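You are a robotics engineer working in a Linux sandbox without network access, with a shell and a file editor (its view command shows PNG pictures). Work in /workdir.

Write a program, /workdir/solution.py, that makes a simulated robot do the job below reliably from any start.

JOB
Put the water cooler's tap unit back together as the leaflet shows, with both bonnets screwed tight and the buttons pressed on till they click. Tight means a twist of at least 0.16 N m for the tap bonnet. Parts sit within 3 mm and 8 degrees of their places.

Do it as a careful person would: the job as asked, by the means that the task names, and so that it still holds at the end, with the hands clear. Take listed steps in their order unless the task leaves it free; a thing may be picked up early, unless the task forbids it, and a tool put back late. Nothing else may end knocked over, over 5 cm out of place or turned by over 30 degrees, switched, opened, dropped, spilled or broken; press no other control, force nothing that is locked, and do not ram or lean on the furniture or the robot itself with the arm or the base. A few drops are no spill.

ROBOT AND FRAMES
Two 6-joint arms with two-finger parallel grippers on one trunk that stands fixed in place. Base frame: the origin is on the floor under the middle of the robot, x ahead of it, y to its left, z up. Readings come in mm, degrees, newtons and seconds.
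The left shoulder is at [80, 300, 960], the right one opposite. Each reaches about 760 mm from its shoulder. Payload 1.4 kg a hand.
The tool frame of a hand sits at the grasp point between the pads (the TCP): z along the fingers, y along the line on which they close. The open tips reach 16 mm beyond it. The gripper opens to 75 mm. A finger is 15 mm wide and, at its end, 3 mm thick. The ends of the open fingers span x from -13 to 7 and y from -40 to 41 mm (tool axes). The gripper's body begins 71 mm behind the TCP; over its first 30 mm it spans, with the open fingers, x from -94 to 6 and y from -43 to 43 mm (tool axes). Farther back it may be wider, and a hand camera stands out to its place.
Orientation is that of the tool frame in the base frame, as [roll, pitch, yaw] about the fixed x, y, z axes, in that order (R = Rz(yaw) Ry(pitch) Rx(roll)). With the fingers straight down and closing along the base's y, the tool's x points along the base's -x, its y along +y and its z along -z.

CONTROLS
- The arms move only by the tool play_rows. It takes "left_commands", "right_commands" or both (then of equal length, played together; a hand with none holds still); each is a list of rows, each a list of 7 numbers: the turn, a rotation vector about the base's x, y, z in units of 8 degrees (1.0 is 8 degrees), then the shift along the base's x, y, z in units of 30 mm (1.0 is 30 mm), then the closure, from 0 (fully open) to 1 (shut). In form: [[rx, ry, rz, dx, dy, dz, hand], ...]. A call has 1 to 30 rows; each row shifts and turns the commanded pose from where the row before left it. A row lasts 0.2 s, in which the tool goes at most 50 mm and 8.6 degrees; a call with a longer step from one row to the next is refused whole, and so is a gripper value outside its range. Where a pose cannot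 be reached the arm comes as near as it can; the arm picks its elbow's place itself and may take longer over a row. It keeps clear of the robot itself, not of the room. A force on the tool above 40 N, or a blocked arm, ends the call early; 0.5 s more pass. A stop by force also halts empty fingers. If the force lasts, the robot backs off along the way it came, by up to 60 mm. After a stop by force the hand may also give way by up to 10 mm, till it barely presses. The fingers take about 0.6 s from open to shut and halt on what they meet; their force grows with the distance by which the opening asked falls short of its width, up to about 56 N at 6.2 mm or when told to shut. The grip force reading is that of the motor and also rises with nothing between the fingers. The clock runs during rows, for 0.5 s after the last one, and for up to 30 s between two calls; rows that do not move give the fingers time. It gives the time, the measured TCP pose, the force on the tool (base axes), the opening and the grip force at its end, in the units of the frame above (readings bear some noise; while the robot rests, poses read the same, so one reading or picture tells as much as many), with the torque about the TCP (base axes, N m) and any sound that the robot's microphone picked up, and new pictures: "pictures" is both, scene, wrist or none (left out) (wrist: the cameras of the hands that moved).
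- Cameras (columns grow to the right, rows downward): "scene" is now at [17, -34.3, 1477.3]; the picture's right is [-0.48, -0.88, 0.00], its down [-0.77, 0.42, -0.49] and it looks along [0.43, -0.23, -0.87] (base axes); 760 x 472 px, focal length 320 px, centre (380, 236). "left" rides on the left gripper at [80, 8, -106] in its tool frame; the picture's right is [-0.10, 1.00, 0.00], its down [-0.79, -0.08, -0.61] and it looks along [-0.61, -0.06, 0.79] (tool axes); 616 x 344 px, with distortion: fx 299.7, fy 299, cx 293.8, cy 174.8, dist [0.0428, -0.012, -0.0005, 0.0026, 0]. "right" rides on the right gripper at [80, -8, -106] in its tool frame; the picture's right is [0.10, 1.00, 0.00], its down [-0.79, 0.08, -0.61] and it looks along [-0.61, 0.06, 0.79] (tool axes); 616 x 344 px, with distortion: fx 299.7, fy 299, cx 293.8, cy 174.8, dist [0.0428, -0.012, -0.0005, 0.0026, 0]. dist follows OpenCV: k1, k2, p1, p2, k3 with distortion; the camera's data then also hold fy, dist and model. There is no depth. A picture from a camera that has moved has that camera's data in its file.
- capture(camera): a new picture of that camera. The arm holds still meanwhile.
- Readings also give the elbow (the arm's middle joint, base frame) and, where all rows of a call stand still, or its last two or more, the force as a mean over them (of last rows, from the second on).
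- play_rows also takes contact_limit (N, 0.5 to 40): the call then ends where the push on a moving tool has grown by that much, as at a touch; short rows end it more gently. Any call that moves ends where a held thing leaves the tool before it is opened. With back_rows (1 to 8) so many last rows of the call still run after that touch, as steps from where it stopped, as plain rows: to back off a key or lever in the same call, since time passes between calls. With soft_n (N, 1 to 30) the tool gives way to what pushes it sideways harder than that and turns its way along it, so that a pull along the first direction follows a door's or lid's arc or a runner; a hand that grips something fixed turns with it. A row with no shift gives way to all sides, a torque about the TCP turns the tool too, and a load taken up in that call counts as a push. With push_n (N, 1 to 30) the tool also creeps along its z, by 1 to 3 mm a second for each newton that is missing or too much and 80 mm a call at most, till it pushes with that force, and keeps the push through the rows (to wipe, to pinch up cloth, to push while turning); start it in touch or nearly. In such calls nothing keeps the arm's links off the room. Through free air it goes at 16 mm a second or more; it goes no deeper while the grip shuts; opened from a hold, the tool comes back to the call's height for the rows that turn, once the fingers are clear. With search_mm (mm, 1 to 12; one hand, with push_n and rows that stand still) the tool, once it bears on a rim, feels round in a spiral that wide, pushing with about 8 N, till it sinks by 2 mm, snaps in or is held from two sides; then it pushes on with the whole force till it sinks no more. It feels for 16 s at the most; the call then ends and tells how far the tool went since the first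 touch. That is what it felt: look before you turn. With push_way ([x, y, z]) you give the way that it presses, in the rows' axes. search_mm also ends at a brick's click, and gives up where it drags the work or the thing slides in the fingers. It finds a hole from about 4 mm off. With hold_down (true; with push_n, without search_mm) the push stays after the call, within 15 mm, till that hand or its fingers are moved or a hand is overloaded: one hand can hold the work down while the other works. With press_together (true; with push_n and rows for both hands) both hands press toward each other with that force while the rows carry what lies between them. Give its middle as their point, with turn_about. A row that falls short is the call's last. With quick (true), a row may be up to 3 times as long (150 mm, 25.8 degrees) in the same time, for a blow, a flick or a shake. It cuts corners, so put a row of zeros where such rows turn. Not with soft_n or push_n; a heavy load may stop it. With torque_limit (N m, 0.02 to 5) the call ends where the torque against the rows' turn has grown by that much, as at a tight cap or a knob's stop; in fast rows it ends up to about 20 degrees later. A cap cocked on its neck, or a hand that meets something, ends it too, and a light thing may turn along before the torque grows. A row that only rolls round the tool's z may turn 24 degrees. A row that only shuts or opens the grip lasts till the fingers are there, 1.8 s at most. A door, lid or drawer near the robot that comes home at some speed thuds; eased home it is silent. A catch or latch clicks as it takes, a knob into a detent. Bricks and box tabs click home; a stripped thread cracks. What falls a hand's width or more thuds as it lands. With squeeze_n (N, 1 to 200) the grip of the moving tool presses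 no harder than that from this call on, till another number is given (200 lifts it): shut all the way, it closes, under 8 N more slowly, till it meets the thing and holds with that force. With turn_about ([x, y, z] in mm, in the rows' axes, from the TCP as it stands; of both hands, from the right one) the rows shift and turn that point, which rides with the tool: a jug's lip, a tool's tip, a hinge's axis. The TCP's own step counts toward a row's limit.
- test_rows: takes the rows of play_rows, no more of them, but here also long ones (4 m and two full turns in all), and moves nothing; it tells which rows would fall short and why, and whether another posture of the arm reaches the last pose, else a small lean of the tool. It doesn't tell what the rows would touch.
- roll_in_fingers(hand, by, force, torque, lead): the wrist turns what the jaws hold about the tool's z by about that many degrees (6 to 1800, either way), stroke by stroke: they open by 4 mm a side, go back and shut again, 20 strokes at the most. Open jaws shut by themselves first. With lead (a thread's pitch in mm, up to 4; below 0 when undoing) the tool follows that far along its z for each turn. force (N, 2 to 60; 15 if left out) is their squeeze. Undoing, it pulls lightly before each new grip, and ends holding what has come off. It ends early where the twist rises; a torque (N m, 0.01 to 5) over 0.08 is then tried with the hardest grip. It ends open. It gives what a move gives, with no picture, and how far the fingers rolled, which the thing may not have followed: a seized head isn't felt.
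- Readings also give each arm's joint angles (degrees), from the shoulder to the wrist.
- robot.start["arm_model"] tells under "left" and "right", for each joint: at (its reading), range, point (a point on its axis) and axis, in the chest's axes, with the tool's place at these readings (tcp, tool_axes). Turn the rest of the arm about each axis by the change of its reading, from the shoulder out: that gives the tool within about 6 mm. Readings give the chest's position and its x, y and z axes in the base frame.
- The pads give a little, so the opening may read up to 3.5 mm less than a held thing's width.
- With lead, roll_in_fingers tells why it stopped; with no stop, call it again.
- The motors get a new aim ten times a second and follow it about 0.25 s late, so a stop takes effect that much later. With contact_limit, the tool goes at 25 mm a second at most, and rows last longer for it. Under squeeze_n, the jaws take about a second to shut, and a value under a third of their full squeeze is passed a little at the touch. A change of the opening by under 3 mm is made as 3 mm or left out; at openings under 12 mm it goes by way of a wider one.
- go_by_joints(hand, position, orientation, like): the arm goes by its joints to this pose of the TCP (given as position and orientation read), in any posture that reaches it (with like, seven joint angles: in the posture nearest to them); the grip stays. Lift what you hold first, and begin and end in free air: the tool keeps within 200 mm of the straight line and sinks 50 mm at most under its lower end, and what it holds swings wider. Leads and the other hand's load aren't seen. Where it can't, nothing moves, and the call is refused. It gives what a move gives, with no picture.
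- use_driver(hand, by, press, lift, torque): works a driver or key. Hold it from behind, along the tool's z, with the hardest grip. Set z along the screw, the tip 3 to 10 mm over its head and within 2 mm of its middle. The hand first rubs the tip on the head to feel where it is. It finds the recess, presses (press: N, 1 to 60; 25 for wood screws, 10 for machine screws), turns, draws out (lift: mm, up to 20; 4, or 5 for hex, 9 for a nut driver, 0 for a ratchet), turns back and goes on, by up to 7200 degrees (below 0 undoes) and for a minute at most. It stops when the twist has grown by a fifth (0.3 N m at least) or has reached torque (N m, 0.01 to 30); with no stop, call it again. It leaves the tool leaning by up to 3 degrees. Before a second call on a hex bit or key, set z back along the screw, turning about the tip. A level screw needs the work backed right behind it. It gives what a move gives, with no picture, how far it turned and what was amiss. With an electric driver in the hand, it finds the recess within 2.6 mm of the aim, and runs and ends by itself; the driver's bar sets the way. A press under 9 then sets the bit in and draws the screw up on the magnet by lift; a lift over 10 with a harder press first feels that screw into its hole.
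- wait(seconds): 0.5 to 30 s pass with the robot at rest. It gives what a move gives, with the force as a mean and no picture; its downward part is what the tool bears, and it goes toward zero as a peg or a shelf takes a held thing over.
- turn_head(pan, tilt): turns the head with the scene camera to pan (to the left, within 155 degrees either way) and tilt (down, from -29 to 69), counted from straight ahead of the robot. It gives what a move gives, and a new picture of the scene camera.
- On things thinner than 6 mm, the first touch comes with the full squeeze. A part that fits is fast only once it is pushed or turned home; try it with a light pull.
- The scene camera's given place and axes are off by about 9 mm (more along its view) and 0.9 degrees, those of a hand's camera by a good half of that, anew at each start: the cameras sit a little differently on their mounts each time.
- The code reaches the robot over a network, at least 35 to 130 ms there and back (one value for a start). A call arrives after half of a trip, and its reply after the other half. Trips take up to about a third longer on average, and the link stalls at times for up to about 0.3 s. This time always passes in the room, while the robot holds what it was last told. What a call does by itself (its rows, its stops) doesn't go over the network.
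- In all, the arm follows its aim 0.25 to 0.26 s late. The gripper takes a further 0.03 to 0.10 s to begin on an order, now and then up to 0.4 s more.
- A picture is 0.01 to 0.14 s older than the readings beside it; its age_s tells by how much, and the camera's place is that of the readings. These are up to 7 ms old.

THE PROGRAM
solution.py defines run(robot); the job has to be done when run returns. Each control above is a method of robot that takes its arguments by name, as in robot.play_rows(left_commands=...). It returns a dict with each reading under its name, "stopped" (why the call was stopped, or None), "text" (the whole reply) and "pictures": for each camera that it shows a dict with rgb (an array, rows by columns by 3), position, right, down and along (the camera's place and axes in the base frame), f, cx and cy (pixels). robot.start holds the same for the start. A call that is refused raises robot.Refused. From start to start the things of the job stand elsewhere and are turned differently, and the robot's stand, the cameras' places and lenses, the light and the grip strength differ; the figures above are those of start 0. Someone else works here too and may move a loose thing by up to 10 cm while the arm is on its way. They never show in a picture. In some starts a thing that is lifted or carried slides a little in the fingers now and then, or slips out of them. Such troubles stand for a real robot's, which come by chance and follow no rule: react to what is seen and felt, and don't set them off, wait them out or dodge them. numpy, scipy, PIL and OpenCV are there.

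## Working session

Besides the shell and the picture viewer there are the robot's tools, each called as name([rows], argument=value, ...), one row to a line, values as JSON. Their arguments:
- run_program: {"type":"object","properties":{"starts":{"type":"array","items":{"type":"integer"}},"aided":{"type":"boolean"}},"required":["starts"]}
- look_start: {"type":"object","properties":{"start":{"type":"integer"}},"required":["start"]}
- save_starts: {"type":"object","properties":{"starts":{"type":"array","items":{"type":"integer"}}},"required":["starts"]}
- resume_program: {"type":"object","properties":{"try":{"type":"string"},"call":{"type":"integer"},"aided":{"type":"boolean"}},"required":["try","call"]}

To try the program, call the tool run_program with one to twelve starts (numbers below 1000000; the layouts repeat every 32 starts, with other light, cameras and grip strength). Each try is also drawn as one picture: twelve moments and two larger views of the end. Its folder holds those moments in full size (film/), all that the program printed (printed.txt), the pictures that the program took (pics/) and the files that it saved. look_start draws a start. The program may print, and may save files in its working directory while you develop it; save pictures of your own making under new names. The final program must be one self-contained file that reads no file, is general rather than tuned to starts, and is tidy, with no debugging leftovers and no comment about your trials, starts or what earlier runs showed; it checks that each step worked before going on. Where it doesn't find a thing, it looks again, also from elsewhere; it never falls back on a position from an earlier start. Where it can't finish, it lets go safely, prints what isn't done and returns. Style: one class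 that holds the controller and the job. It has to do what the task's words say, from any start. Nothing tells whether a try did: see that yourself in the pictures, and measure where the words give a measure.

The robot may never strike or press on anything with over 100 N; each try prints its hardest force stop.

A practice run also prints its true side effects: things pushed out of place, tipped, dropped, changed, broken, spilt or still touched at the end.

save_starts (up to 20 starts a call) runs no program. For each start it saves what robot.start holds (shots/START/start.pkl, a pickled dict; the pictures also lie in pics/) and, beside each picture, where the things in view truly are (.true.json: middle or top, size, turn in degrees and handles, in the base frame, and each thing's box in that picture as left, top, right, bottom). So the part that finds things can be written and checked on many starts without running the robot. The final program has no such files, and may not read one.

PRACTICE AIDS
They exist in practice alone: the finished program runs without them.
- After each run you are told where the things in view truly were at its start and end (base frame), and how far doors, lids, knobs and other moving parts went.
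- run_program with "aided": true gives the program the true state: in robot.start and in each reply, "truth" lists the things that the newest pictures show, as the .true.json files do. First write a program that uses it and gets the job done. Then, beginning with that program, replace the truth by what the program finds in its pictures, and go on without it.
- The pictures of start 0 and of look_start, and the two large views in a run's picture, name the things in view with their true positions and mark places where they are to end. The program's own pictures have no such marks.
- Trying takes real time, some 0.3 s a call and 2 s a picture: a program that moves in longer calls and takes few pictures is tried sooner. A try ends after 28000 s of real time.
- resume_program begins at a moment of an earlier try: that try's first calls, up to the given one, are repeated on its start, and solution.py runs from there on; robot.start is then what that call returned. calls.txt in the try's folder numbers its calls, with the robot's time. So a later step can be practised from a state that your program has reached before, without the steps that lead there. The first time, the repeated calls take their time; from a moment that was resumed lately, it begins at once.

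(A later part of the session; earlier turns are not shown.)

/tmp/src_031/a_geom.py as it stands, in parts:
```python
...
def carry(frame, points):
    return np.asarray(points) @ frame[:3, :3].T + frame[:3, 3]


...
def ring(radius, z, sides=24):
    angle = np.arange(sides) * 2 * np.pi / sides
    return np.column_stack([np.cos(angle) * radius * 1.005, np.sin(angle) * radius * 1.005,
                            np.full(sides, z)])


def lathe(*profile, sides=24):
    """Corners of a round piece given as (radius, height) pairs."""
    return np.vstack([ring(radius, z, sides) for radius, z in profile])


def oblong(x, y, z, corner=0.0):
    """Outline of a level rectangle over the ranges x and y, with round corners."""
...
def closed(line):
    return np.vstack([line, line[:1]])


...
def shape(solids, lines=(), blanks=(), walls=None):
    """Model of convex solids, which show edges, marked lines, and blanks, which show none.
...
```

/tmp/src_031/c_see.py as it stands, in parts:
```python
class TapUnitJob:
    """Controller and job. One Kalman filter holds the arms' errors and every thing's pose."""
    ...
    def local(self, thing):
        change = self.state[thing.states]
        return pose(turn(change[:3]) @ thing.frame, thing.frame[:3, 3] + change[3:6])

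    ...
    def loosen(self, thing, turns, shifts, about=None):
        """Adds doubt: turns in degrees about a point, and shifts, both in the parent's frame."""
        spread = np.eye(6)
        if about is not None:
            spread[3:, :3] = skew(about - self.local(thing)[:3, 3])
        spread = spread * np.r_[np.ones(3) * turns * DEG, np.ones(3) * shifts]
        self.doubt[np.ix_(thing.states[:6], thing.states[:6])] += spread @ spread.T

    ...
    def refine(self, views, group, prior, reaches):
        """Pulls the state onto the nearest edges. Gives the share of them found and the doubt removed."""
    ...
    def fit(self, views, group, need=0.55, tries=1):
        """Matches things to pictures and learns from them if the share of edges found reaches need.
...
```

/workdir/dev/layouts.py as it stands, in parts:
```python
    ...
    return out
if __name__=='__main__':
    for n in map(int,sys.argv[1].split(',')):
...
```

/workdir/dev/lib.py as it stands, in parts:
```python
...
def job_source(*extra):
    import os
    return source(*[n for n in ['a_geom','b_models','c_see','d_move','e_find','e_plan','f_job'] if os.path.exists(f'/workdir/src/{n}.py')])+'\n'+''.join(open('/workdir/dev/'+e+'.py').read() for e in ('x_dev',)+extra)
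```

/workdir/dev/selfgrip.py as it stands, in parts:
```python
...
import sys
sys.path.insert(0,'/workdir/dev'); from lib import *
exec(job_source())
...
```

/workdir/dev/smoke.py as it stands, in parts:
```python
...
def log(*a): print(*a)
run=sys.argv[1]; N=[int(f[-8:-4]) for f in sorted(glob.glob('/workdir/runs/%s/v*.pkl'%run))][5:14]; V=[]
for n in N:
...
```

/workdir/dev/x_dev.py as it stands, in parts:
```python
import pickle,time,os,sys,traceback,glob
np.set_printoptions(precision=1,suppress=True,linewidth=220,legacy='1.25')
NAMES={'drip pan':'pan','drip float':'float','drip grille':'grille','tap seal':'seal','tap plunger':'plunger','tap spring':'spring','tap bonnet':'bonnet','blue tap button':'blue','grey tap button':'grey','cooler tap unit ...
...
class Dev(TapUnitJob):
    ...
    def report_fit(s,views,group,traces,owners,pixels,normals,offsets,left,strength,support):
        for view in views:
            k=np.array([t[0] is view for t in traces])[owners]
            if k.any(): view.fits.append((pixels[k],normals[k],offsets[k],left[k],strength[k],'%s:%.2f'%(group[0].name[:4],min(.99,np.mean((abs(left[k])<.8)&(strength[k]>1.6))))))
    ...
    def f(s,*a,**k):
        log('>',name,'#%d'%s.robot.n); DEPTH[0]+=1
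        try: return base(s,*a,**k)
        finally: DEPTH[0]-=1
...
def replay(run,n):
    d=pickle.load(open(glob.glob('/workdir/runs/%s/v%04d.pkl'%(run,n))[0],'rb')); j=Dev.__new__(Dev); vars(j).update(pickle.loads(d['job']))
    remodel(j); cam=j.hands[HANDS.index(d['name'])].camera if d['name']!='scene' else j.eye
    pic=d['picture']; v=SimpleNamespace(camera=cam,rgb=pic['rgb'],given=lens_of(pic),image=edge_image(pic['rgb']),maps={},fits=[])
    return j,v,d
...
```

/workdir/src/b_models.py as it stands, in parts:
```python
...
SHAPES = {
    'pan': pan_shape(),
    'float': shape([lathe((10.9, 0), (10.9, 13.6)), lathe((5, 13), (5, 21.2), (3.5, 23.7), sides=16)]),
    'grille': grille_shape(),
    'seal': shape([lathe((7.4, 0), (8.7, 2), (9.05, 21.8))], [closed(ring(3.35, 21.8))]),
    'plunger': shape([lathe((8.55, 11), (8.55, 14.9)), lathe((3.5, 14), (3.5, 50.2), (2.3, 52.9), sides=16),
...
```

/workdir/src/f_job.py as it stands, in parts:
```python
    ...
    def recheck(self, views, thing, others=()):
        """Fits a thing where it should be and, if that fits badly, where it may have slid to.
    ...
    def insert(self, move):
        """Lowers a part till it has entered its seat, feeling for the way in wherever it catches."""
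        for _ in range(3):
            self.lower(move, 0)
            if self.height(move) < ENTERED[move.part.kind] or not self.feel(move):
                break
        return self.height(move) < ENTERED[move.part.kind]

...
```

```bash
cd /workdir && cat runs/032_start71/dev.txt | cut -c1-210 | head -230
```

```text
 CHECKPOINT pan0 call 0 t 0.0 cpu 1
 > calibrate #3
 > calibrate #8
 locate 9 blue button [(2.9, [314.0, 239.0, 748.0]), (0.5, [471.0, 341.0, 748.0])]
 locate 9 seal [(2.6, [282.0, 137.0, 751.0]), (2.1, [258.0, -329.0, 751.0])]
 locate 9 seal [(2.1, [258.0, -329.0, 751.0]), (0.7, [306.0, -385.0, 751.0])]
 locate 9 float [(2.1, [306.0, -386.0, 752.0])]
 locate 9 grille [(2.2, [235.0, -126.0, 754.0]), (0.7, [238.0, -182.0, 754.0])]
 locate 9 pan [(2.1, [208.0, 63.0, 752.0]), (0.7, [158.0, -17.0, 752.0])]
 locate 9 bonnet [(2.8, [390.0, 301.0, 757.0]), (1.7, [526.0, -269.0, 757.0])]
 confirm True ['0.89', '0.89', '0.88', '0.88', '0.81', '0.75'] bonnet@mat [-25.1 315.4  17.4] ax[55.  16.1] y16.3 d[-0.1 -0.3  0.4] t90
 locate 10 bonnet [(1.7, [526.0, -269.0, 757.0]), (0.6, [183.0, -119.0, 757.0])]
 confirm True ['0.85', '0.85', '0.76', '0.75', '0.70', '0.66'] bonnet@mat [ 141.8 -269.9   17.3] ax[-22.6  52.6] y113.3 d[-0.4 -0.9  0.3] t90
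 locate 11 plunger [(2.7, [471.0, -153.0, 766.0]), (2.6, [284.0, 65.0, 766.0])]
 locate 11 plunger [(2.6, [284.0, 65.0, 766.0]), (1.5, [421.0, -278.0, 766.0])]
 locate 11 grey button [(2.6, [424.0, -278.0, 748.0]), (0.7, [451.0, 372.0, 748.0])]
 locate 11 spring [(2.9, [380.0, -350.0, 749.0]), (1.9, [308.0, 3.0, 749.0])]
 locate 11 spring [(1.9, [308.0, 3.0, 749.0]), (0.5, [168.0, -84.0, 749.0])]
 PLAN pan None left grasp 48 lean -20 rating 23.7 to [-140.  340.    0.] [0. 0. 1.] 1s
 > take #38
  #42 L un72 un99 pa64  pan@mat [-187.   84.   -0.] ax[0. 0.] y5.9 d[-1.5  0.1 -0.3] t0
  #44 L un99 pa54 pa75  pan@mat [-185.    84.1   -0. ] ax[0. 0.] y4.4 d[ 0.2 -1.1 -0.3] t0
  #46 L un99 pa70  pan@mat [-184.9   84.2   -0. ] ax[0. 0.] y4.4 d[ 0.1 -1.7 -0.3] t0
  settle 4 [-1.  -0.  -0.3 -0.2  0.1 -0.1] 
  #54 L un99 pa71  pan@left [-180.7   73.    42.4] ax[-0.4  1.6] y-175.8 d[ 0.1 -1.2  0.1] t1
 > lay_down #54
  #57 L un99 pa77  pan@left [-140.   336.8   39.5] ax[-0.2  0.3] y-179.9 d[ 0.2 -1.1 -0.8] t1
  #59 L un99 pa83  pan@left [-139.9  340.     9.3] ax[0.1 0.2] y179.9 d[-0.7 -0.9  0. ] t1
  settle 3 [ 0.3  0.2  0.5 -1.1  1.  -0.7] 
  nudge #63 [-0.2  0.1 -0.1  0.4 -0.5 -0.8] h 0.8 F[-0.7  1.   0.7] T[0.08 0.01 0.01] op 2.2
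  nudge #64 [-0.6 -0.  -0.1  1.  -1.8 -1.3] h -0.2 F[-0.4  0.5  0.4] T[0.04 0.03 0.  ] op 2.2
  #67 L un99 pa82  pan@mat [-139.8  342.4    0. ] ax[0. 0.] y-179.6 d[-0.5 -1.6 -0.2] t0
 PLAN pan 0 right grasp 26 lean 52 rating 18.2 to [-0.8  0.  19. ] [-0.2  0.   1. ] 1s
 > take #69
  #73 R un99 pa47 pa59  pan@mat [-139.8  342.5    0. ] ax[0. 0.] y-179.6 d[-0.4 -1.3 -0.2] t0
  #75 R un99 pa60  pan@mat [-139.7  342.5   -0.1] ax[0. 0.] y-179.6 d[-0.3 -1.3 -0.3] t0
  #77 R un99 pa53 pa72  pan@mat [-138.8  347.8   -0.1] ax[0. 0.] y179.8 d[ 0.5  4.  -0.4] t0
  settle 2 [-0.  -0.3 -1.  -0.3 -0.  -0.7] 
  #83 R un99 pa68  pan@right [-139.6  328.1   30.5] ax[1.2 2.3] y-0.0 d[ 0.   3.7 -0.7] t2
 > mate #83
  #88 R un76 pa84  pan@right [ 6.8  0.6 53. ] ax[-14.2  -2.5] y-1.8 d[ 1.3  3.1 -0.6] t14
  #93 L un88 pa65 R un72 un78 pa87  pan@right [ 1.9 -0.6 34.2] ax[-13.2  -2.1] y-1.0 d[ 0.7  0.  -0.4] t14
  settle 7 [-0.3 -0.7  0.2 -1.  -1.1 -1.3] 
  #102 L un90 pa64 R un77 pa80  pan@right [ 4.9  7.5 34. ] ax[-13.3  -3.2] y-1.5 d[ 0.7  2.8 -0.6] t14
  settle 1 [ 0.1 -0.8 -0.  -0.6 -0.3 -0.8] 
  #105 L un88 pa64 R un79 pa80  pan@right [ 3.3  4.2 33.4] ax[-13.1  -2.6] y-1.0 d[ 1.1  2.7 -0.2] t14
  settle 6 [ 0.4 -1.1 -0.1 -0.6 -0.4 -0.6] 
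  #113 L un89 pa63 R un72 un71 pa79  pan@right [ 4.9  3.2 32.7] ax[-13.   -2.2] y-1.3 d[0.8 2.7 0.1] t13
  settle 4 [ 0.7 -1.2 -0.2  0.2 -0.6 -0.3] 
  > slot_in #117
   nudge #118 [ 0.7 -1.3 -0.2 -0.1 -0.4  1. ] h 3.8 F[-1.  -0.8 -0.8] T[-0.04  0.05 -0.02] op 2.2
   nudge #119 [ 0.7 -1.2 -0.2 -0.3 -0.4  0.4] h -1.1 F[-0.8 -1.6  0.2] T[-0.08  0.04 -0.01] op 2.2
   nudge #120 [-0.7 -1.6 -0.6 -0.1 -4.  -1.9] h 0.9 F[-0.8  1.9 -0.8] T[-0.07  0.02 -0.02] op 2.2
   settle 2 [-0.7 -1.5 -0.8 -0.1 -3.9 -1.8] FAIL
   nudge #123 [-0.9  0.  -0.8 -1.2 -3.2 -4.1] h 3.4 F[ 0.4 -0.1 -1.7] T[0.   0.05 0.01] op 2.2
   settle 2 [-0.9 -0.4 -0.5 -1.2 -3.3 -2.6] FAIL
  > tuck #126
   #128 L un87 pa72 R un76 pa86  pan@right [ 4.4 -0.6 23.8] ax[-14.1  -0.2] y0.1 d[1.  0.4 0.2] t14
   settle 1 [-0.5 -1.7 -0.3 -0.5 -0.9 -1.2] 
   #131 L un84 pa68 R un65 un77 pa84  pan@right [-0.8 -1.5 23.9] ax[-12.4  -0.2] y-0.0 d[ 0.2 -0.6  0.4] t12
  NOTHOME pan behind [-0.1 -0.1] above [5.9 5.4] 
  #134 L un90 pa71 R un84 pa89  pan@right [ 0.9  1.8 32.7] ax[-12.8  -0.4] y0.0 d[ 0.8 -0.3  0.1] t13
  settle 8 [ 0.2 -2.3 -0.3  0.2  0.   0.1] FAIL
  #144 L un89 pa69 R un84 pa84  pan@right [ 2.7  3.8 31.3] ax[-11.7  -2.4] y-1.0 d[ 0.8 -0.7 -0.2] t12
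  settle 3 [-0.2 -0.6  0.1 -0.4 -0.5  0. ] 
  #149 L un88 pa60 R un84 pa83  pan@right [ 5.   5.6 32.9] ax[-13.5  -3.1] y-1.6 d[ 0.7  2.9 -0.7] t14
  settle 3 [ 0.  -0.6 -0.  -0.5 -0.5 -0.1] 
  #154 L un89 pa65 R un78 pa86  pan@right [ 4.9  0.9 33.6] ax[-13.6  -2.3] y-1.4 d[ 0.6  0.4 -0. ] t14
  settle 4 [ 0.1 -0.6  0.1 -0.6  0.   0.1] 
  #160 L un90 pa65 R un82 pa73  pan@right [ 5.3  5.2 31.8] ax[-13.2  -2.8] y-1.7 d[1.1 2.6 0.2] t14
  settle 1 [ 0.  -1.  -0.1  0.8  0.3 -0.2] 
  > slot_in #161
   nudge #162 [-0.1 -0.7 -0.1 -0.5 -0.2  0.1] h 4.5 F[-0.4  0.9 -0.6] T[-0.05  0.02 -0.02] op 2.2
   nudge #163 [-0.  -1.1 -0.2  0.6 -0.2  0.7] h -0.6 F[-0.3 -0.2 -0.3] T[-0.06  0.07 -0.02] op 2.2
   nudge #164 [-0.5 -1.1 -0.6  0.5 -3.5 -0.8] h -0.2 F[-0.7  1.7 -1.7] T[-0.02  0.05  0.03] op 2.2
   settle 2 [-0.6 -1.1 -0.5  0.3 -3.4 -1.1] FAIL
   nudge #167 [-1.   0.4 -0.6 -0.3 -3.2 -3.2] h 2.2 F[ 0.3  0.8 -1.7] T[0.01 0.01 0.02] op 2.2
   settle 2 [-0.9  0.4 -0.5 -0.6 -2.9 -2.7] FAIL
  > tuck #170
   #172 L un86 pa64 R un80 pa83  pan@right [ 1.7 -0.2 23.4] ax[-14.4  -0.3] y0.2 d[ 1.2 -0.2 -0.2] t15
   settle 2 [-0.5 -0.4 -0.3 -1.1 -1.1 -1.4] FAIL
   #176 L un84 pa65 R un78 pa84  pan@right [-0.2 -0.8 23.5] ax[-13.5  -0.1] y-0.2 d[ 0.6  0.2 -0.1] t14
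   settle 2 [-0.4 -0.8 -0.1 -1.9  0.3 -1.6] FAIL
   #180 L un87 pa66 R un72 un73 pa85  pan@right [-1.2 -1.3 23.9] ax[-13.1   0.1] y-0.2 d[ 0.6 -0.3  0.4] t13
  NOTHOME pan behind [-0.2 -0.7] above [5.2 5.3] 
  #183 L un90 pa74 R un79 pa81  pan@right [ 1.8 -0.1 32.8] ax[-13.4  -0.1] y-0.4 d[ 0.6 -0.1  0.2] t14
  settle 4 [-0.  -1.3  0.  -1.  -0.2 -0.5] 
  #189 L un91 pa45 pa62 R un85 pa74 pa87  pan@right [ 6.6  7.3 30.3] ax[-12.7  -1.1] y-2.1 d[ 3.4  3.1 -3.2] t13
  settle 3 [ 0.4 -0.4  0.2 -0.1  0.5  0.1] 
  #194 L un89 pa58 R un70 un64 pa86  pan@right [ 4.6  1.8 32.6] ax[-13.8  -2.2] y-1.3 d[ 2.3  3.4 -3. ] t15
  settle 2 [ 0.3 -0.3 -0.1 -0.2 -0.5 -0.9] 
  #198 L un89 pa67 R un70 un66 pa85  pan@right [ 3.5 -0.9 36. ] ax[-13.6  -3.9] y-1.0 d[1.2 0.3 0.4] t14
  settle 3 [ 0.1 -0.3 -0.2  0.6  0.   0.4] 
  #203 L un88 pa69 R un87 pa62  pan@right [ 2.6  3.8 31.7] ax[-13.7  -2.9] y-1.0 d[1.3 0.3 0.1] t14
  settle 3 [ 0.3 -0.2 -0.2  0.1 -0.6 -0.8] 
  > slot_in #206
   nudge #207 [ 0.6 -1.  -0.1  2.7  0.6  2.8] h 2.5 F[ 0.  -0.9  0.4] T[-0.06  0.04  0.03] op 2.2
   nudge #208 [ 0.3 -0.5 -0.3  0.7 -0.7  0.3] h -1.3 F[ 0.2 -0.6  0.4] T[-0.07  0.06 -0.01] op 2.2
   nudge #209 [-0.5 -0.8 -0.2 -0.3 -1.8 -0.5] h -0.5 F[-0.1  0.9 -1. ] T[-0.04  0.03  0.  ] op 2.2
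   settle 1 [-0.5 -0.7 -0.1 -0.5 -1.5 -0.4] 
   nudge #211 [-0.5  0.5 -0.4  0.7 -1.7 -1.8] h 0.8 F[-0.1  0.2 -1.8] T[-0.03  0.06 -0.02] op 2.2
   settle 1 [-0.5  0.5 -0.2  0.4 -1.5 -1.6] 
  > tuck #213
   #215 L un84 pa72 R un75 pa85  pan@right [ 2.3 -0.6 21.7] ax[-14.4   0.2] y-0.4 d[ 0.8 -0.5  0. ] t15
   settle 2 [-0.1 -0.1 -0.1 -1.2 -1.5  0.3] FAIL
   #219 L un84 pa68 R un74 un72 pa81  pan@right [ 0.3 -0.9 20.4] ax[-13.9   0.4] y-0.3 d[ 1.   0.2 -0.2] t14
   settle 2 [-0.  -0.1 -0.  -3.1 -0.7 -0.6] FAIL
   #223 L un84 pa66 R un75 pa82  pan@right [ 0.3 -0.9 20.2] ax[-13.8   0.4] y-0.3 d[ 1.   0.2 -0.4] t14
  NOTHOME pan behind [1.6 0.6] above [0.7 1.6] 
  #226 L un89 pa72 R un85 pa87  pan@right [ 1.4  0.4 30.5] ax[-14.    0.3] y-0.1 d[ 1.   0.4 -0.2] t14
  settle 2 [ 0.1 -1.2 -0.3  0.4  0.5  0.1] 
  #230 L un89 pa59 R un82 pa78  pan@right [ 2.5  5.9 31.8] ax[-12.7  -2.9] y-0.9 d[1.4 2.3 0.2] t13
  settle 1 [ 0.  -1.4 -0.2 -0.   0.2  0.2] 
  #233 L un91 pa74 R un77 pa60  pan@right [ 3.6  0.2 31.8] ax[-12.4  -2.4] y-1.3 d[0.6 0.7 0.2] t13
  settle 1 [-0.3 -1.1 -0.3 -0.7  0.2 -0.7] 
  #236 L un88 pa73 R un63 un81 pa83  pan@right [ 5.6  0.6 34.3] ax[-13.   -2.7] y-1.5 d[ 0.5 -1.  -0.3] t14
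  settle 4 [-0.  -1.6  0.   0.4  0.1 -0.2] 
  #242 L un91 pa65 R un85 pa87  pan@right [ 2.8  4.2 32. ] ax[-12.5  -2.6] y-1.3 d[ 0.7 -0.3  0.4] t13
  settle 2 [ 0.2 -1.3 -0.1  0.4 -0.2  0.4] 
  > slot_in #244
   nudge #245 [ 0.3 -1.4 -0.1  0.5 -0.4  0.3] h 3.7 F[ 0.  -0.5 -0.7] T[-0.05  0.04  0.03] op 2.2
   nudge #246 [ 0.1 -1.1 -0.2 -0.6 -1.1 -0.2] h -0.5 F[-1.1 -1.   0.6] T[-0.07 -0.01  0.  ] op 2.2
   nudge #247 [ 0.4 -0.3 -0.4 -0.8 -2.  -0.6] h -0.4 F[ 0.4  1.  -1.8] T[-0.06  0.06 -0.03] op 2.2
   settle 1 [ 0.1 -0.9 -0.2  0.4 -1.4 -0.5] 
   nudge #249 [ 0.   0.7 -0.  -1.6 -1.3 -1.4] h 0.4 F[ 1.2 -0.4 -0.7] T[-0.03  0.01 -0.02] op 2.2
   settle 1 [-0.   0.6  0.  -1.  -1.3 -1.3] 
  > tuck #251
   #253 L un88 pa77 R un77 pa70  pan@right [ 5.6 -0.4 19.5] ax[-14.8   0.2] y-0.5 d[ 1.1  0.6 -0.1] t15
   settle 2 [ 0.1 -0.2  0.1 -1.8 -0.9 -0.5] FAIL
   #257 L un83 pa66 R un85 pa82  pan@right [ 0.2 -0.1 20.2] ax[-13.7   0.9] y-0.2 d[ 0.9  0.1 -0.4] t14
   settle 2 [ 0.1 -0.3 -0.  -3.7 -0.4 -1.1] FAIL
   #261 L un87 pa64 R un87 pa84  pan@right [-0.3  0.4 21.4] ax[-13.7   0.5] y0.1 d[ 1.4 -0.5 -0.2] t14
  HOME pan behind [0.6 0.4] above [1.8 3.1] 
 > leave_seated #261
  #265 L un87 pa72 R un83 pa61  pan@unit [-0.5  0.6 11.7] ax[ 0.3 -0. ] y-0.2 d[ 1.1 -0.4 -0.6] t0
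 INSTALLED pan 0
 CHECKPOINT float0 call 265 t 350.9 cpu 44
 PLAN float 0 right grasp 6 lean 48 rating 15.9 to [-0.3  0.  18.7] [-0.2 -0.   1. ] 2s
 > take #269
  #272 R un99 fl99  float@mat [ -87.8 -366.2   -0. ] ax[0. 0.] y-0.0 d[-1.1 -0.8 -0.2] t0
  #274 R un98 fl98  float@mat [ -88.1 -366.6   -0. ] ax[0. 0.] y0.0 d[-1.4 -1.2 -0.2] t0
  #276 R un99 fl97  float@mat [ -88.1 -366.9    0. ] ax[0. 0.] y0.3 d[-1.5 -1.5 -0.1] t0
  settle 1 [ 0.2 -0.6  0.3 -0.7  0.4 -0.5] 
  #282 R un99 fl85  float@right [ -86.2 -354.4   49.1] ax[-0.8  0.3] y-80.3 d[-0.7  0.1 -0.1] t1
 > mate #282
  #286 R un64 un78 fl89  float@right [ 1.1 -2.3 43.7] ax[-12.2   0.3] y-9.6 d[-1.  -1.2 -1.7] t13
  #290 L un74 un86 pa69 fl99 R un77 pa42 fl85  float@right [ 2.2 -0.5 27.9] ax[-12.8   0.5] y-10.4 d[ 0.  -0.4 -0.6] t13
  settle 5 [ 1.5 -0.9 -1.5 -0.1  0.1 -0.4] 
  #297 L un80 pa68 fl86 R un69 un83 pa55 fl79  float@right [ 0.1  0.9 25.3] ax[-12.2   1.4] y-8.8 d[ 1.1 -0.8 -1.1] t12
  settle 5 [ 1.5 -0.6 -0.8 -0.   0.2 -0.1] 
  nudge #303 [ 0.8 -0.4 -0.6 -0.6 -1.1 -0.7] h 2.3 F[-0.6  0.4  0.4] T[0.01 0.03 0.02] op 8.6
  nudge #304 [ 0.9 -0.6 -0.2  0.4  0.4  0.4] h -1.4 F[-0.3 -1.3  0.9] T[ 0.03 -0.04  0.02] op 8.6
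  > tuck #305
   settle 2 [-0.6 -0.3  1.  -1.1 -0.   1.3] FAIL
   #309 L un86 pa72 fl89 R un70 un81 pa85 fl50  float@right [-1.   0.1 17.8] ax[-12.2  -0.4] y-11.5 d[ 1.  -1.  -0.6] t12
  HOME float behind [ 0.  -0.2] above [-0.7 -0.8] pan@unit [-0.6  0.4 12. ] ax[0. 0.] y0.0 d[ 0.9 -0.6 -0.3] t0
 > leave_seated #309
  #313 L un85 pa53 fl86 R un68 un82 pa26 fl90  float@unit [-1.   0.5 14.8] ax[-1.1  1.1] y0.0 d[ 0.3 -0.3 -1.4] t0
 INSTALLED float 0
 CHECKPOINT grille0 call 313 t 429.4 cpu 52
 TROUBLE #314 the right hand did not get out of the way
 TROUBLE #314 the right hand did not get out of the way
 TROUBLE #314 the right hand did not get out of the way
 TROUBLE #314 the right hand did not get out of the way
 TROUBLE #314 the right hand did not get out of the way
 TROUBLE #314 the right hand did not get out of the way
 TROUBLE #314 the right hand did not get out of the way
 TROUBLE #314 the right hand did not get out of the way
 TROUBLE #314 the right hand did not get out of the way
 TROUBLE #314 the right hand did not get out of the way
 TROUBLE #314 the right hand did not get out of the way
 TROUBLE #314 the right hand did not get out of the way
 TROUBLE #314 the right hand did not get out of the way
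 TROUBLE #314 the right hand did not get out of the way
 FAILED grille 0
 TROUBLE #314 the right hand did not get out of the way
```

```bash
cd /workdir && cat dev/om.py; ls runs/032_start71 | head -80 | tr '\n' ' '; rm -f /tmp/a.png; python3 dev/om.py 032_start71 92,93,101,102 2 0.75
```

```text
"""montage of overlay jpgs: om.py run 'n1,n2,...|a:b' cols scale [crop x0,y0,x1,y1]"""
import sys,glob,cv2,numpy as np
run=glob.glob('/workdir/runs/'+sys.argv[1]+'*')[0]; F=sorted(glob.glob(run+'/o*.jpg')); N=[int(f[-8:-4]) for f in F]
a=sys.argv[2]
if ':' in a: lo,hi=[int(v) for v in a.split(':')]; sel=[f for f,n in zip(F,N) if lo<=n<=hi]
else: sel=[F[N.index(int(v))] for v in a.split(',') if v]
cols=int(sys.argv[3]) if len(sys.argv)>3 else 3; sc=float(sys.argv[4]) if len(sys.argv)>4 else .4
ims=[]
for f in sel:
    im=cv2.imread(f)
    if len(sys.argv)>5:
        x0,y0,x1,y1=[int(v) for v in sys.argv[5].split(',')]; im=im[y0:y1,x0:x1].copy(); cv2.putText(im,f[-8:-4],(4,22),0,.7,(0,255,255),2)
    ims.append(cv2.resize(im,None,fx=sc,fy=sc,interpolation=cv2.INTER_AREA if sc<1 else cv2.INTER_CUBIC))
h=max(i.shape[0] for i in ims); w=max(i.shape[1] for i in ims); W=np.zeros((-(-len(ims)//cols)*h,cols*w,3),np.uint8)
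for k,i in enumerate(ims): W[k//cols*h:k//cols*h+i.shape[0],k%cols*w:k%cols*w+i.shape[1]]=i
cv2.imwrite('/tmp/a.png',W); print(N if len(N)<60 else len(N),W.shape)
calls.txt ck_float0.pkl ck_grille0.pkl ck_pan0.pkl dev.txt film film.png log.pkl o0003.jpg o0005.jpg o0007.jpg o0010.jpg o0012.jpg o0014.jpg o0016.jpg o0018.jpg o0020.jpg o0023.jpg o0025.jpg o0027.jpg o0029.jpg o0031.jpg o0034.jpg o0037.jpg o0042.jpg o0044.jpg o0046.jpg o0054.jpg o0057.jpg o0059.jpg o0067.jpg o0073.jpg o0075.jpg o0077.jpg o0083.jpg o0088.jpg o0092.jpg o0093.jpg o0101.jpg o0102.jpg o0104.jpg o0105.jpg o0112.jpg o0113.jpg o0127.jpg o0128.jpg o0130.jpg o0131.jpg o0133.jpg o0134.jpg o0143.jpg o0144.jpg o0148.jpg o0149.jpg o0153.jpg o0154.jpg o0159.jpg o0160.jpg o0171.jpg o0172.jpg o0175.jpg o0176.jpg o0179.jpg o0180.jpg o0182.jpg o0183.jpg o0188.jpg o0189.jpg o0193.jpg o0194.jpg o0197.jpg o0198.jpg o0202.jpg o0203.jpg o0214.jpg o0215.jpg o0218.jpg o0219.jpg o0222.jpg o0223.jpg 103 (1032, 1848, 3)
```

View /tmp/a.png

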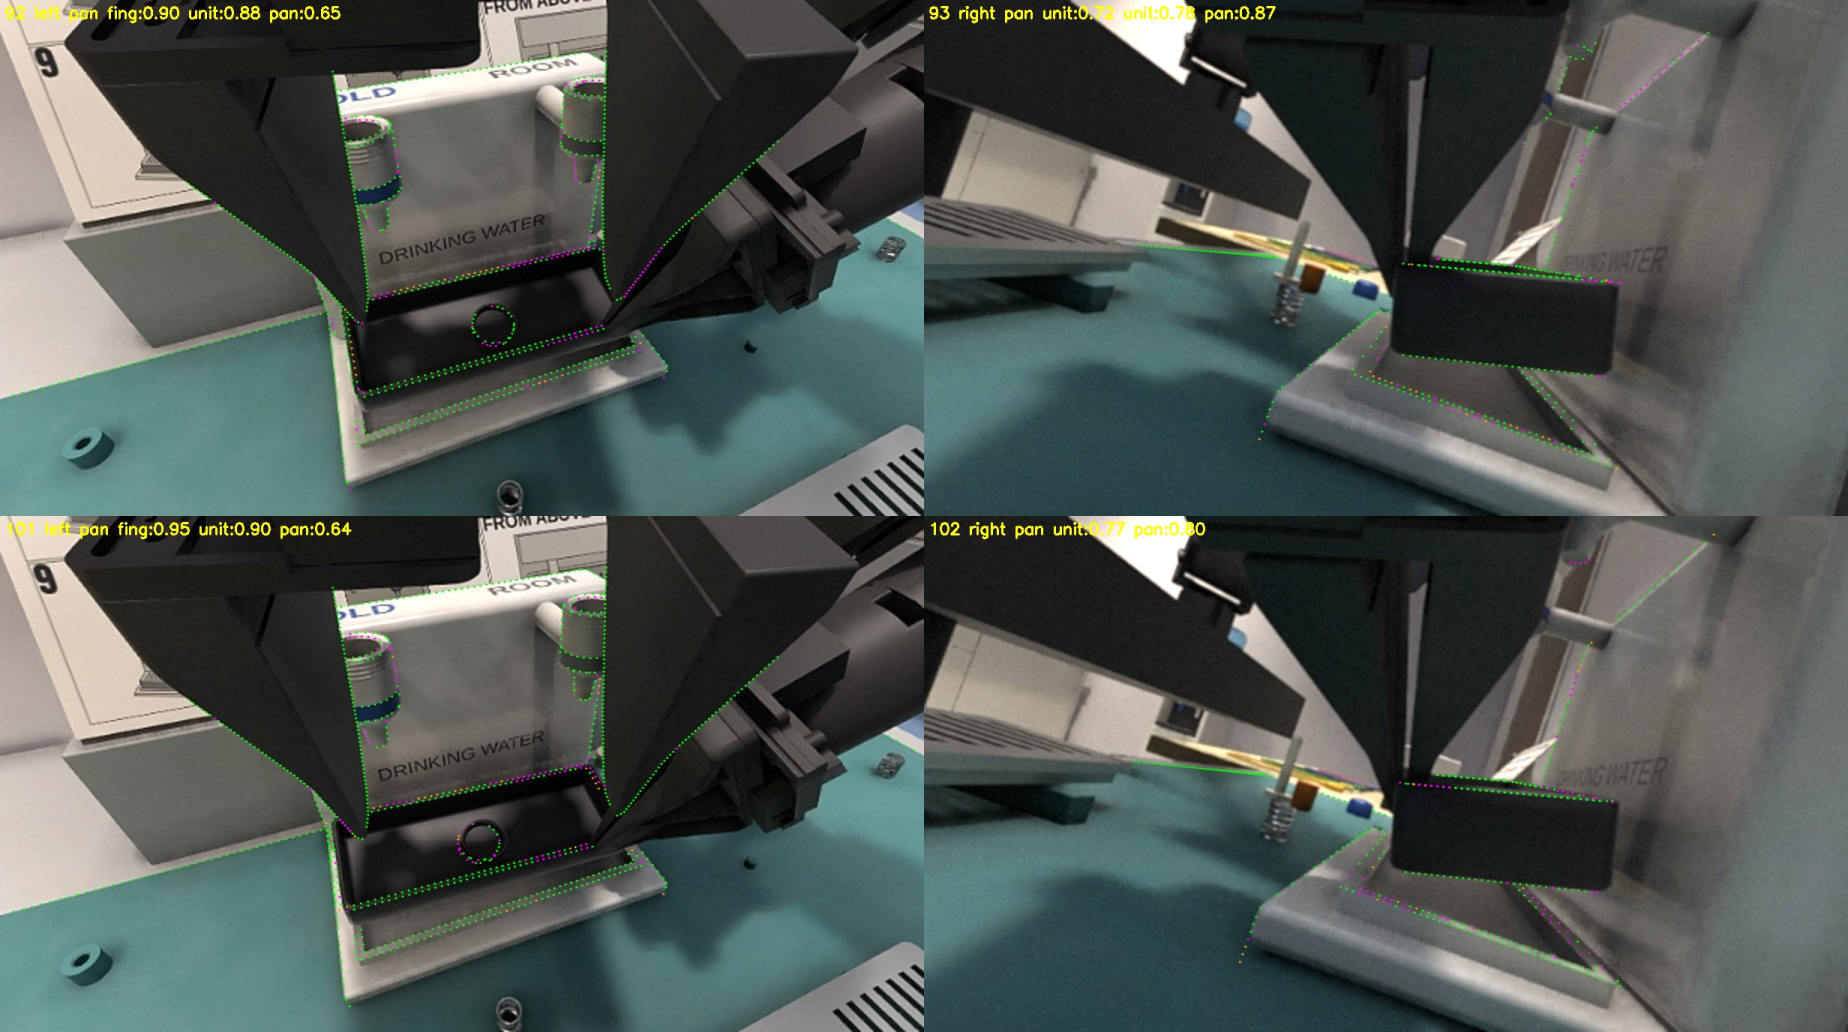

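```bash
cd /workdir && ls runs/032_start71/pics | head -5; ls runs/032_start71/pics | wc -l; python3 - <<'E'
import cv2,glob,numpy as np
F=sorted(glob.glob('/workdir/runs/032_start71/pics/*.png')); print([f.split('/')[-1] for f in F][:45])
E
rm -f /tmp/a.png; python3 dev/om.py 032_start71 42,44,46,73,75,77 3 0.5
```

```text
000_left.json
000_left.png
000_right.json
000_right.png
000_scene.json
212
['000_left.png', '000_right.png', '000_scene.png', '004_scene.png', '007_left.png', '009_left.png', '014_right.png', '016_right.png', '019_right.png', '021_right.png', '024_right.png', '027_right.png', '032_left.png', '035_left.png', '037_left.png', '040_left.png', '043_scene.png', '047_left.png', '051_right.png', '058_left.png', '060_left.png', '063_left.png', '072_left.png', '076_left.png', '078_left.png', '087_left.png', '095_right.png', '097_right.png', '099_right.png', '106_right.png', '113_right.png', '117_left.png', '118_right.png', '127_left.png', '128_right.png', '130_left.png', '131_right.png', '139_left.png', '140_right.png', '154_left.png', '155_right.png', '158_left.png', '159_right.png', '161_left.png', '162_right.png']
103 (688, 1848, 3)
```

View /tmp/a.png

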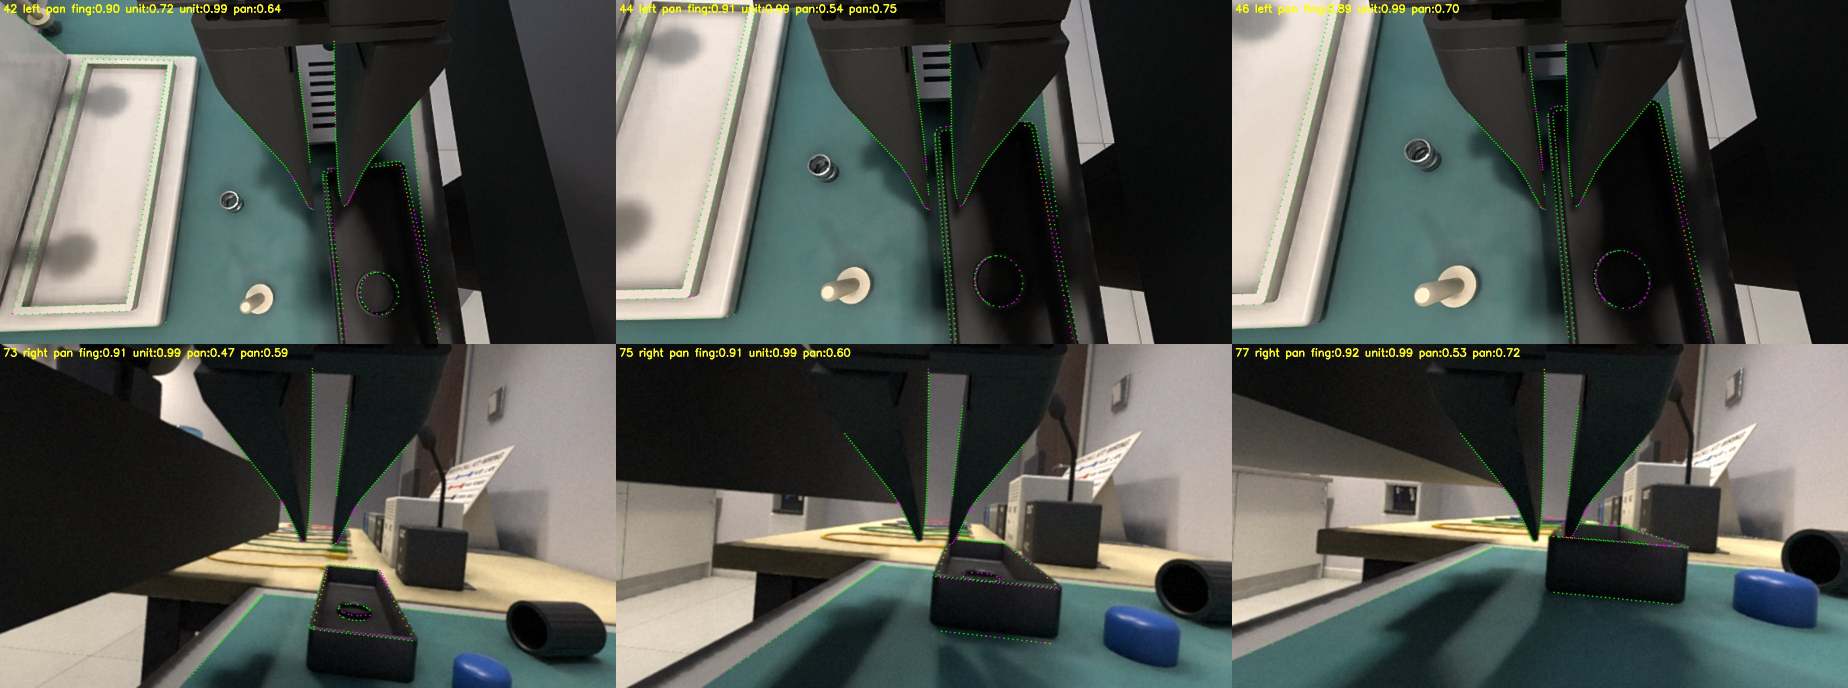

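```bash
cd /workdir && python3 - <<'E'
import cv2,glob,numpy as np
def im(n,crop,s,g=0.5):
    a=cv2.imread('/workdir/runs/032_start71/pics/'+n)[::-1,::-1]; x0,y0,x1,y1=crop
    a=(255*(a[y0:y1,x0:x1]/255.)**g*1.3).clip(0,255).astype(np.uint8)
    return cv2.resize(a,None,fx=s,fy=s,interpolation=cv2.INTER_CUBIC)
A=[im('095_right.png',(290,205,450,344),4),im('097_right.png',(300,180,460,319),4),im('099_right.png',(300,170,460,309),4)]
B=[im('058_left.png',(300,190,460,329),4),im('063_left.png',(310,205,470,344),4),im('117_left.png',(240,150,400,289),4)]
cv2.imwrite('/tmp/a.png',np.vstack([np.hstack(A),np.hstack(B)]))
E
```

```text
(no output)
```

View /tmp/a.png

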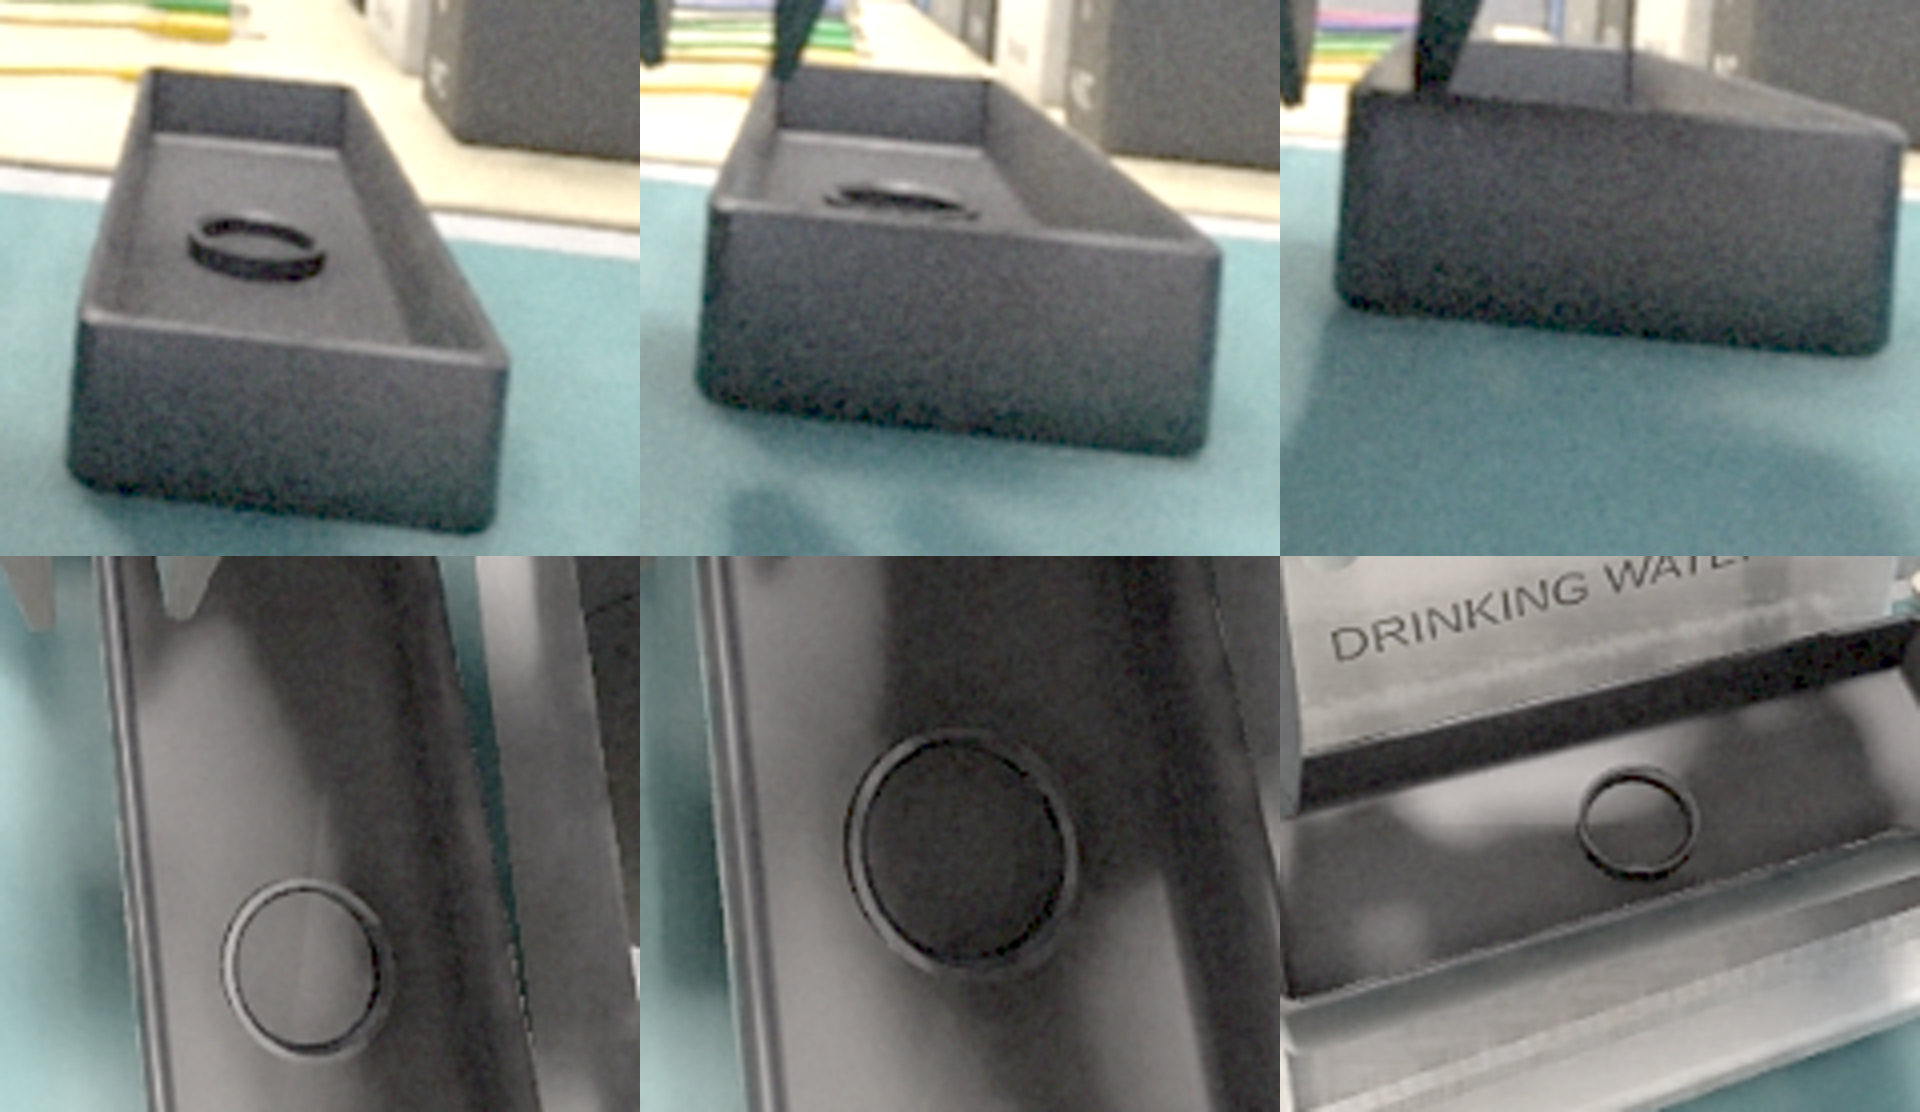

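```bash
cd /workdir && export OMP_NUM_THREADS=1 OPENBLAS_NUM_THREADS=1; sed -n 1,18p all_starts.txt | cut -c1-140; ls runs/*/v*.pkl | wc -l; du -sh runs; df -h /workdir | tail -1; cat > dev/panfit.py <<'E'
"""collect pan views (camera already placed) for tuning the model"""
import sys
sys.path.insert(0,'/workdir/dev'); from lib import *
exec(job_source())
def log(*a): pass
out=[]
for run in sorted(glob.glob('/workdir/runs/02[7-9]_*')+glob.glob('/workdir/runs/031_*')):
    run=os.path.basename(run); k=0
    for f in sorted(glob.glob('/workdir/runs/%s/v*.pkl'%run))[15:90]:
        n=int(f[-8:-4]); j,v,d=replay(run,n)
        if d['note']!='pan': break
        if d['name']=='scene': continue
        p=[p for p in j.parts if p.name=='pan'][0]
        if not p.known or not j.surveyed: continue
        k+=1
        if k>12: break
        out.append((run,n))
print(len(out)); pickle.dump(out,open('/tmp/panviews.pkl','wb')); print(out)
E
python3 dev/panfit.py | cut -c1-1500
```

```text
== 0 [306.1, 301.4, 1025.5] [220.5, -499.2, 1025.6] [-28.6, 60.9]
   blue tap button [605.0, 199.0, 748.0] [26.0, 26.0, 17.0] -157.0 0 [740.0, 757.0] {}
   drip float [507.0, -236.0, 752.0] [22.0, 22.0, 24.0] 45.0 0 [740.0, 764.0] {}
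   drip grille [435.0, -225.0, 755.0] [170.0, 58.0, 9.0] -90.0 0 [750.0, 759.0] {}
   drip pan [452.0, 33.0, 752.0] [170.0, 58.0, 24.0] 54.0 0 [740.0, 764.0] {}
   grey tap button [530.0, -377.0, 748.0] [26.0, 26.0, 17.0] 10.0 0 [740.0, 757.0] {}
   tap bonnet [651.0, -333.0, 757.0] [35.0, 35.0, 46.0] -178.0 90 [740.0, 775.0] {}
   tap bonnet [652.0, 32.0, 757.0] [35.0, 35.0, 46.0] -96.0 90 [740.0, 775.0] {}
   tap plunger [372.0, -343.0, 766.0] [17.0, 17.0, 53.0] 73.0 0 [740.0, 793.0] {}
   tap plunger [505.0, 157.0, 766.0] [17.0, 17.0, 53.0] -169.0 0 [740.0, 793.0] {}
   tap seal [406.0, -385.0, 751.0] [18.0, 18.0, 22.0] 129.0 0 [740.0, 762.0] {}
   tap seal [565.0, 106.0, 751.0] [18.0, 18.0, 22.0] -132.0 0 [740.0, 762.0] {}
   tap spring [456.0, 158.0, 748.0] [13.0, 13.0, 17.0] -100.0 0 [740.0, 757.0] {}
   tap spring [500.0, -284.0, 748.0] [13.0, 13.0, 17.0] -3.0 0 [740.0, 757.0] {}
== 1 [306.9, 247.4, 1025.8] [265.0, -69.2, 1024.3] [2.9, 58.0]
   blue tap button [360.0, 113.0, 748.0] [26.0, 26.0, 17.0] 7.0 0 [740.0, 757.0] {}
   cooler tap unit [510.0, 80.0, 829.0] [200.0, 130.0, 178.0] -90.0 0 [740.0, 918.0] {}
   drip float [441.0, -231.0, 752.0] [22.0, 22.0, 24.0] 90.0 0 [740.0, 764.0] {}
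1010
4.3G	runs
/dev/vda        252G  6.0G   76G   8% /
60
[('031_start64', 43), ('031_start64', 46), ('031_start64', 48), ('031_start64', 55), ('031_start64', 58), ('031_start64', 61), ('031_start64', 62), ('031_start64', 66), ('031_start64', 67), ('031_start64', 73), ('031_start64', 74), ('031_start64', 77), ('031_start66', 44), ('031_start66', 47), ('031_start66', 49), ('031_start66', 56), ('031_start66', 58), ('031_start66', 61), ('031_start66', 62), ('031_start66', 71), ('031_start66', 72), ('031_start66', 78), ('031_start66', 79), ('031_start66', 86), ('031_start68', 40), ('031_start68', 43), ('031_start68', 45), ('031_start68', 51), ('031_start68', 54), ('031_start68', 57), ('031_start68', 58), ('031_start68', 62), ('031_start68', 63), ('031_start68', 66), ('031_start68', 67), ('031_start68', 70), ('031_start71', 42), ('031_start71', 44), ('031_start71', 46), ('031_start71', 51), ('031_start71', 55), ('031_start71', 57), ('031_start71', 62), ('031_start71', 68), ('031_start71', 70), ('031_start71', 72), ('031_start71', 79), ('031_start71', 83), ('031_start74', 114), ('031_start74', 120), ('031_start74', 122), ('031_start74', 131), ('031_start74', 133), ('031_start74', 135), ('031_start74', 136), ('031_start74', 141), ('031_start74', 142), ('031_start74', 151), ('031_start74', 152), ('031_start74', 161)]
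```

```bash
cd /workdir && export OMP_NUM_THREADS=1 OPENBLAS_NUM_THREADS=1; cat > dev/panfit.py <<'E'
"""tune the pan model on saved views"""
import sys
sys.path.insert(0,'/workdir/dev'); from lib import *
exec(job_source())
def log(*a): pass
V=[]
for run in sorted(glob.glob('/workdir/runs/031_*')):
    run=os.path.basename(run); k=0
    for f in sorted(glob.glob('/workdir/runs/%s/v*.pkl'%run))[15:90]:
        n=int(f[-8:-4]); j,v,d=replay(run,n)
        if d['note']!='pan': break
        p=[p for p in j.parts if p.name=='pan'][0]
        if d['name']=='scene' or not p.known or not j.surveyed: continue
        k+=1
        if k>18: break
        j.robot=SimpleNamespace(truth=d['truth'],n=0)
        TapUnitJob.recheck(j,[v],j.unit,[j.mat]); s=j.fit([v],[p],0.35,3)
        if s<0.35: continue
        j.loosen(p,0.5,1.5,carry(j.local(p),p.model.middle)); V.append((run,n,j,v,p,j.state.copy(),j.doubt.copy()))
print(len(V))
def model(a,b,H,r,c,t,ai,bi,R,Ri,Hr,Hf,inner=1,ringin=1):
    L=[oblong((-a+i,a-i),(-b+i,b-i),z,max(c-i,0.01)) for i,z in ((r,0),(r*.5,r*.134),(r*.134,r*.5),(0,r),(0,H-t),(t*.3,H-t*.3))]
    body=np.vstack(L)
    walls=[body.clip(None,[99,99,2]),body.clip([ai,-99,0]),body.clip([-99,bi,0]),body.clip(None,[-ai,99,99]),body.clip(None,[99,-bi,99])]
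    lines=[closed(oblong((-ai,ai),(-bi,bi),H-.3*t,1.5))]*inner+[closed(ring(Ri,Hr))]*ringin
    return shape([body,lathe((R,Hf),(R,Hr))],lines,walls=walls)
def score(m,show=False):
    S=[];D=[]
    for run,n,j,v,p,st,P in V:
        j.state=st.copy(); j.doubt=P.copy(); p.model=m; j.doubt[p.states[6],p.states[6]]=0
        r=j.refine([v],[p],st,(4,3,3,2,1.6))
        if r.support<0: continue
        left,strength=r.details[5:7]; S.append((np.mean(np.exp(-left**2/2/.5**2)*(strength>1.6)),r.support,len(left)))
        v.fits=[]; j.report_fit([v],[p],*r.details,r.support)
    return np.mean(S,0)
if __name__=='__main__':
    print('old',score(SHAPES['pan']))
    P=dict(a=29,b=85,H=24,r=2.5,c=3,t=1,ai=26.7,bi=82.7,R=13.3,Ri=11.7,Hr=6.8,Hf=3)
    best=score(model(**P)); print(best,score(model(**P,inner=0)),score(model(**P,ringin=0)),flush=True)
    for step in (0.6,0.3,0.15):
        for k in P:
            for sg in (1,-1):
                moved=False
                while True:
                    Q={**P,k:P[k]+sg*step}
                    if Q[k]<0.1: break
                    s=score(model(**Q))
                    if s[0]<=best[0]+0.0005: break
                    P,best,moved=Q,s,True
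                if moved: break
        print({k:round(v,2) for k,v in P.items()},best,flush=True)
E
sed -i 's/precision=1,suppress/precision=1,suppress/' dev/x_dev.py; sed -i 's/^def log(\*a): pass$/def log(*a): pass\nnp.set_printoptions(precision=3)/' dev/panfit.py; time python3 dev/panfit.py
```

```text
78
old [  0.645   0.766 222.705]
[  0.626   0.748 275.962] [  0.68    0.778 181.962] [  0.633   0.753 266.026]
{'a': 29, 'b': 85, 'H': 24, 'r': 0.7, 'c': 2.4, 't': 1, 'ai': 26.7, 'bi': 82.7, 'R': 13.3, 'Ri': 11.7, 'Hr': 6.8, 'Hf': 3} [  0.633   0.75  275.692]
{'a': 29, 'b': 85, 'H': 24, 'r': 0.4, 'c': 2.4, 't': 1, 'ai': 26.7, 'bi': 82.7, 'R': 13.0, 'Ri': 11.7, 'Hr': 6.8, 'Hf': 3} [  0.635   0.751 275.308]
{'a': 29, 'b': 85, 'H': 24, 'r': 0.4, 'c': 2.4, 't': 1, 'ai': 26.7, 'bi': 82.55, 'R': 13.0, 'Ri': 11.7, 'Hr': 6.8, 'Hf': 3.15} [  0.637   0.752 275.218]
real	3m15.536s
user	3m14.024s
sys	0m0.930s
```

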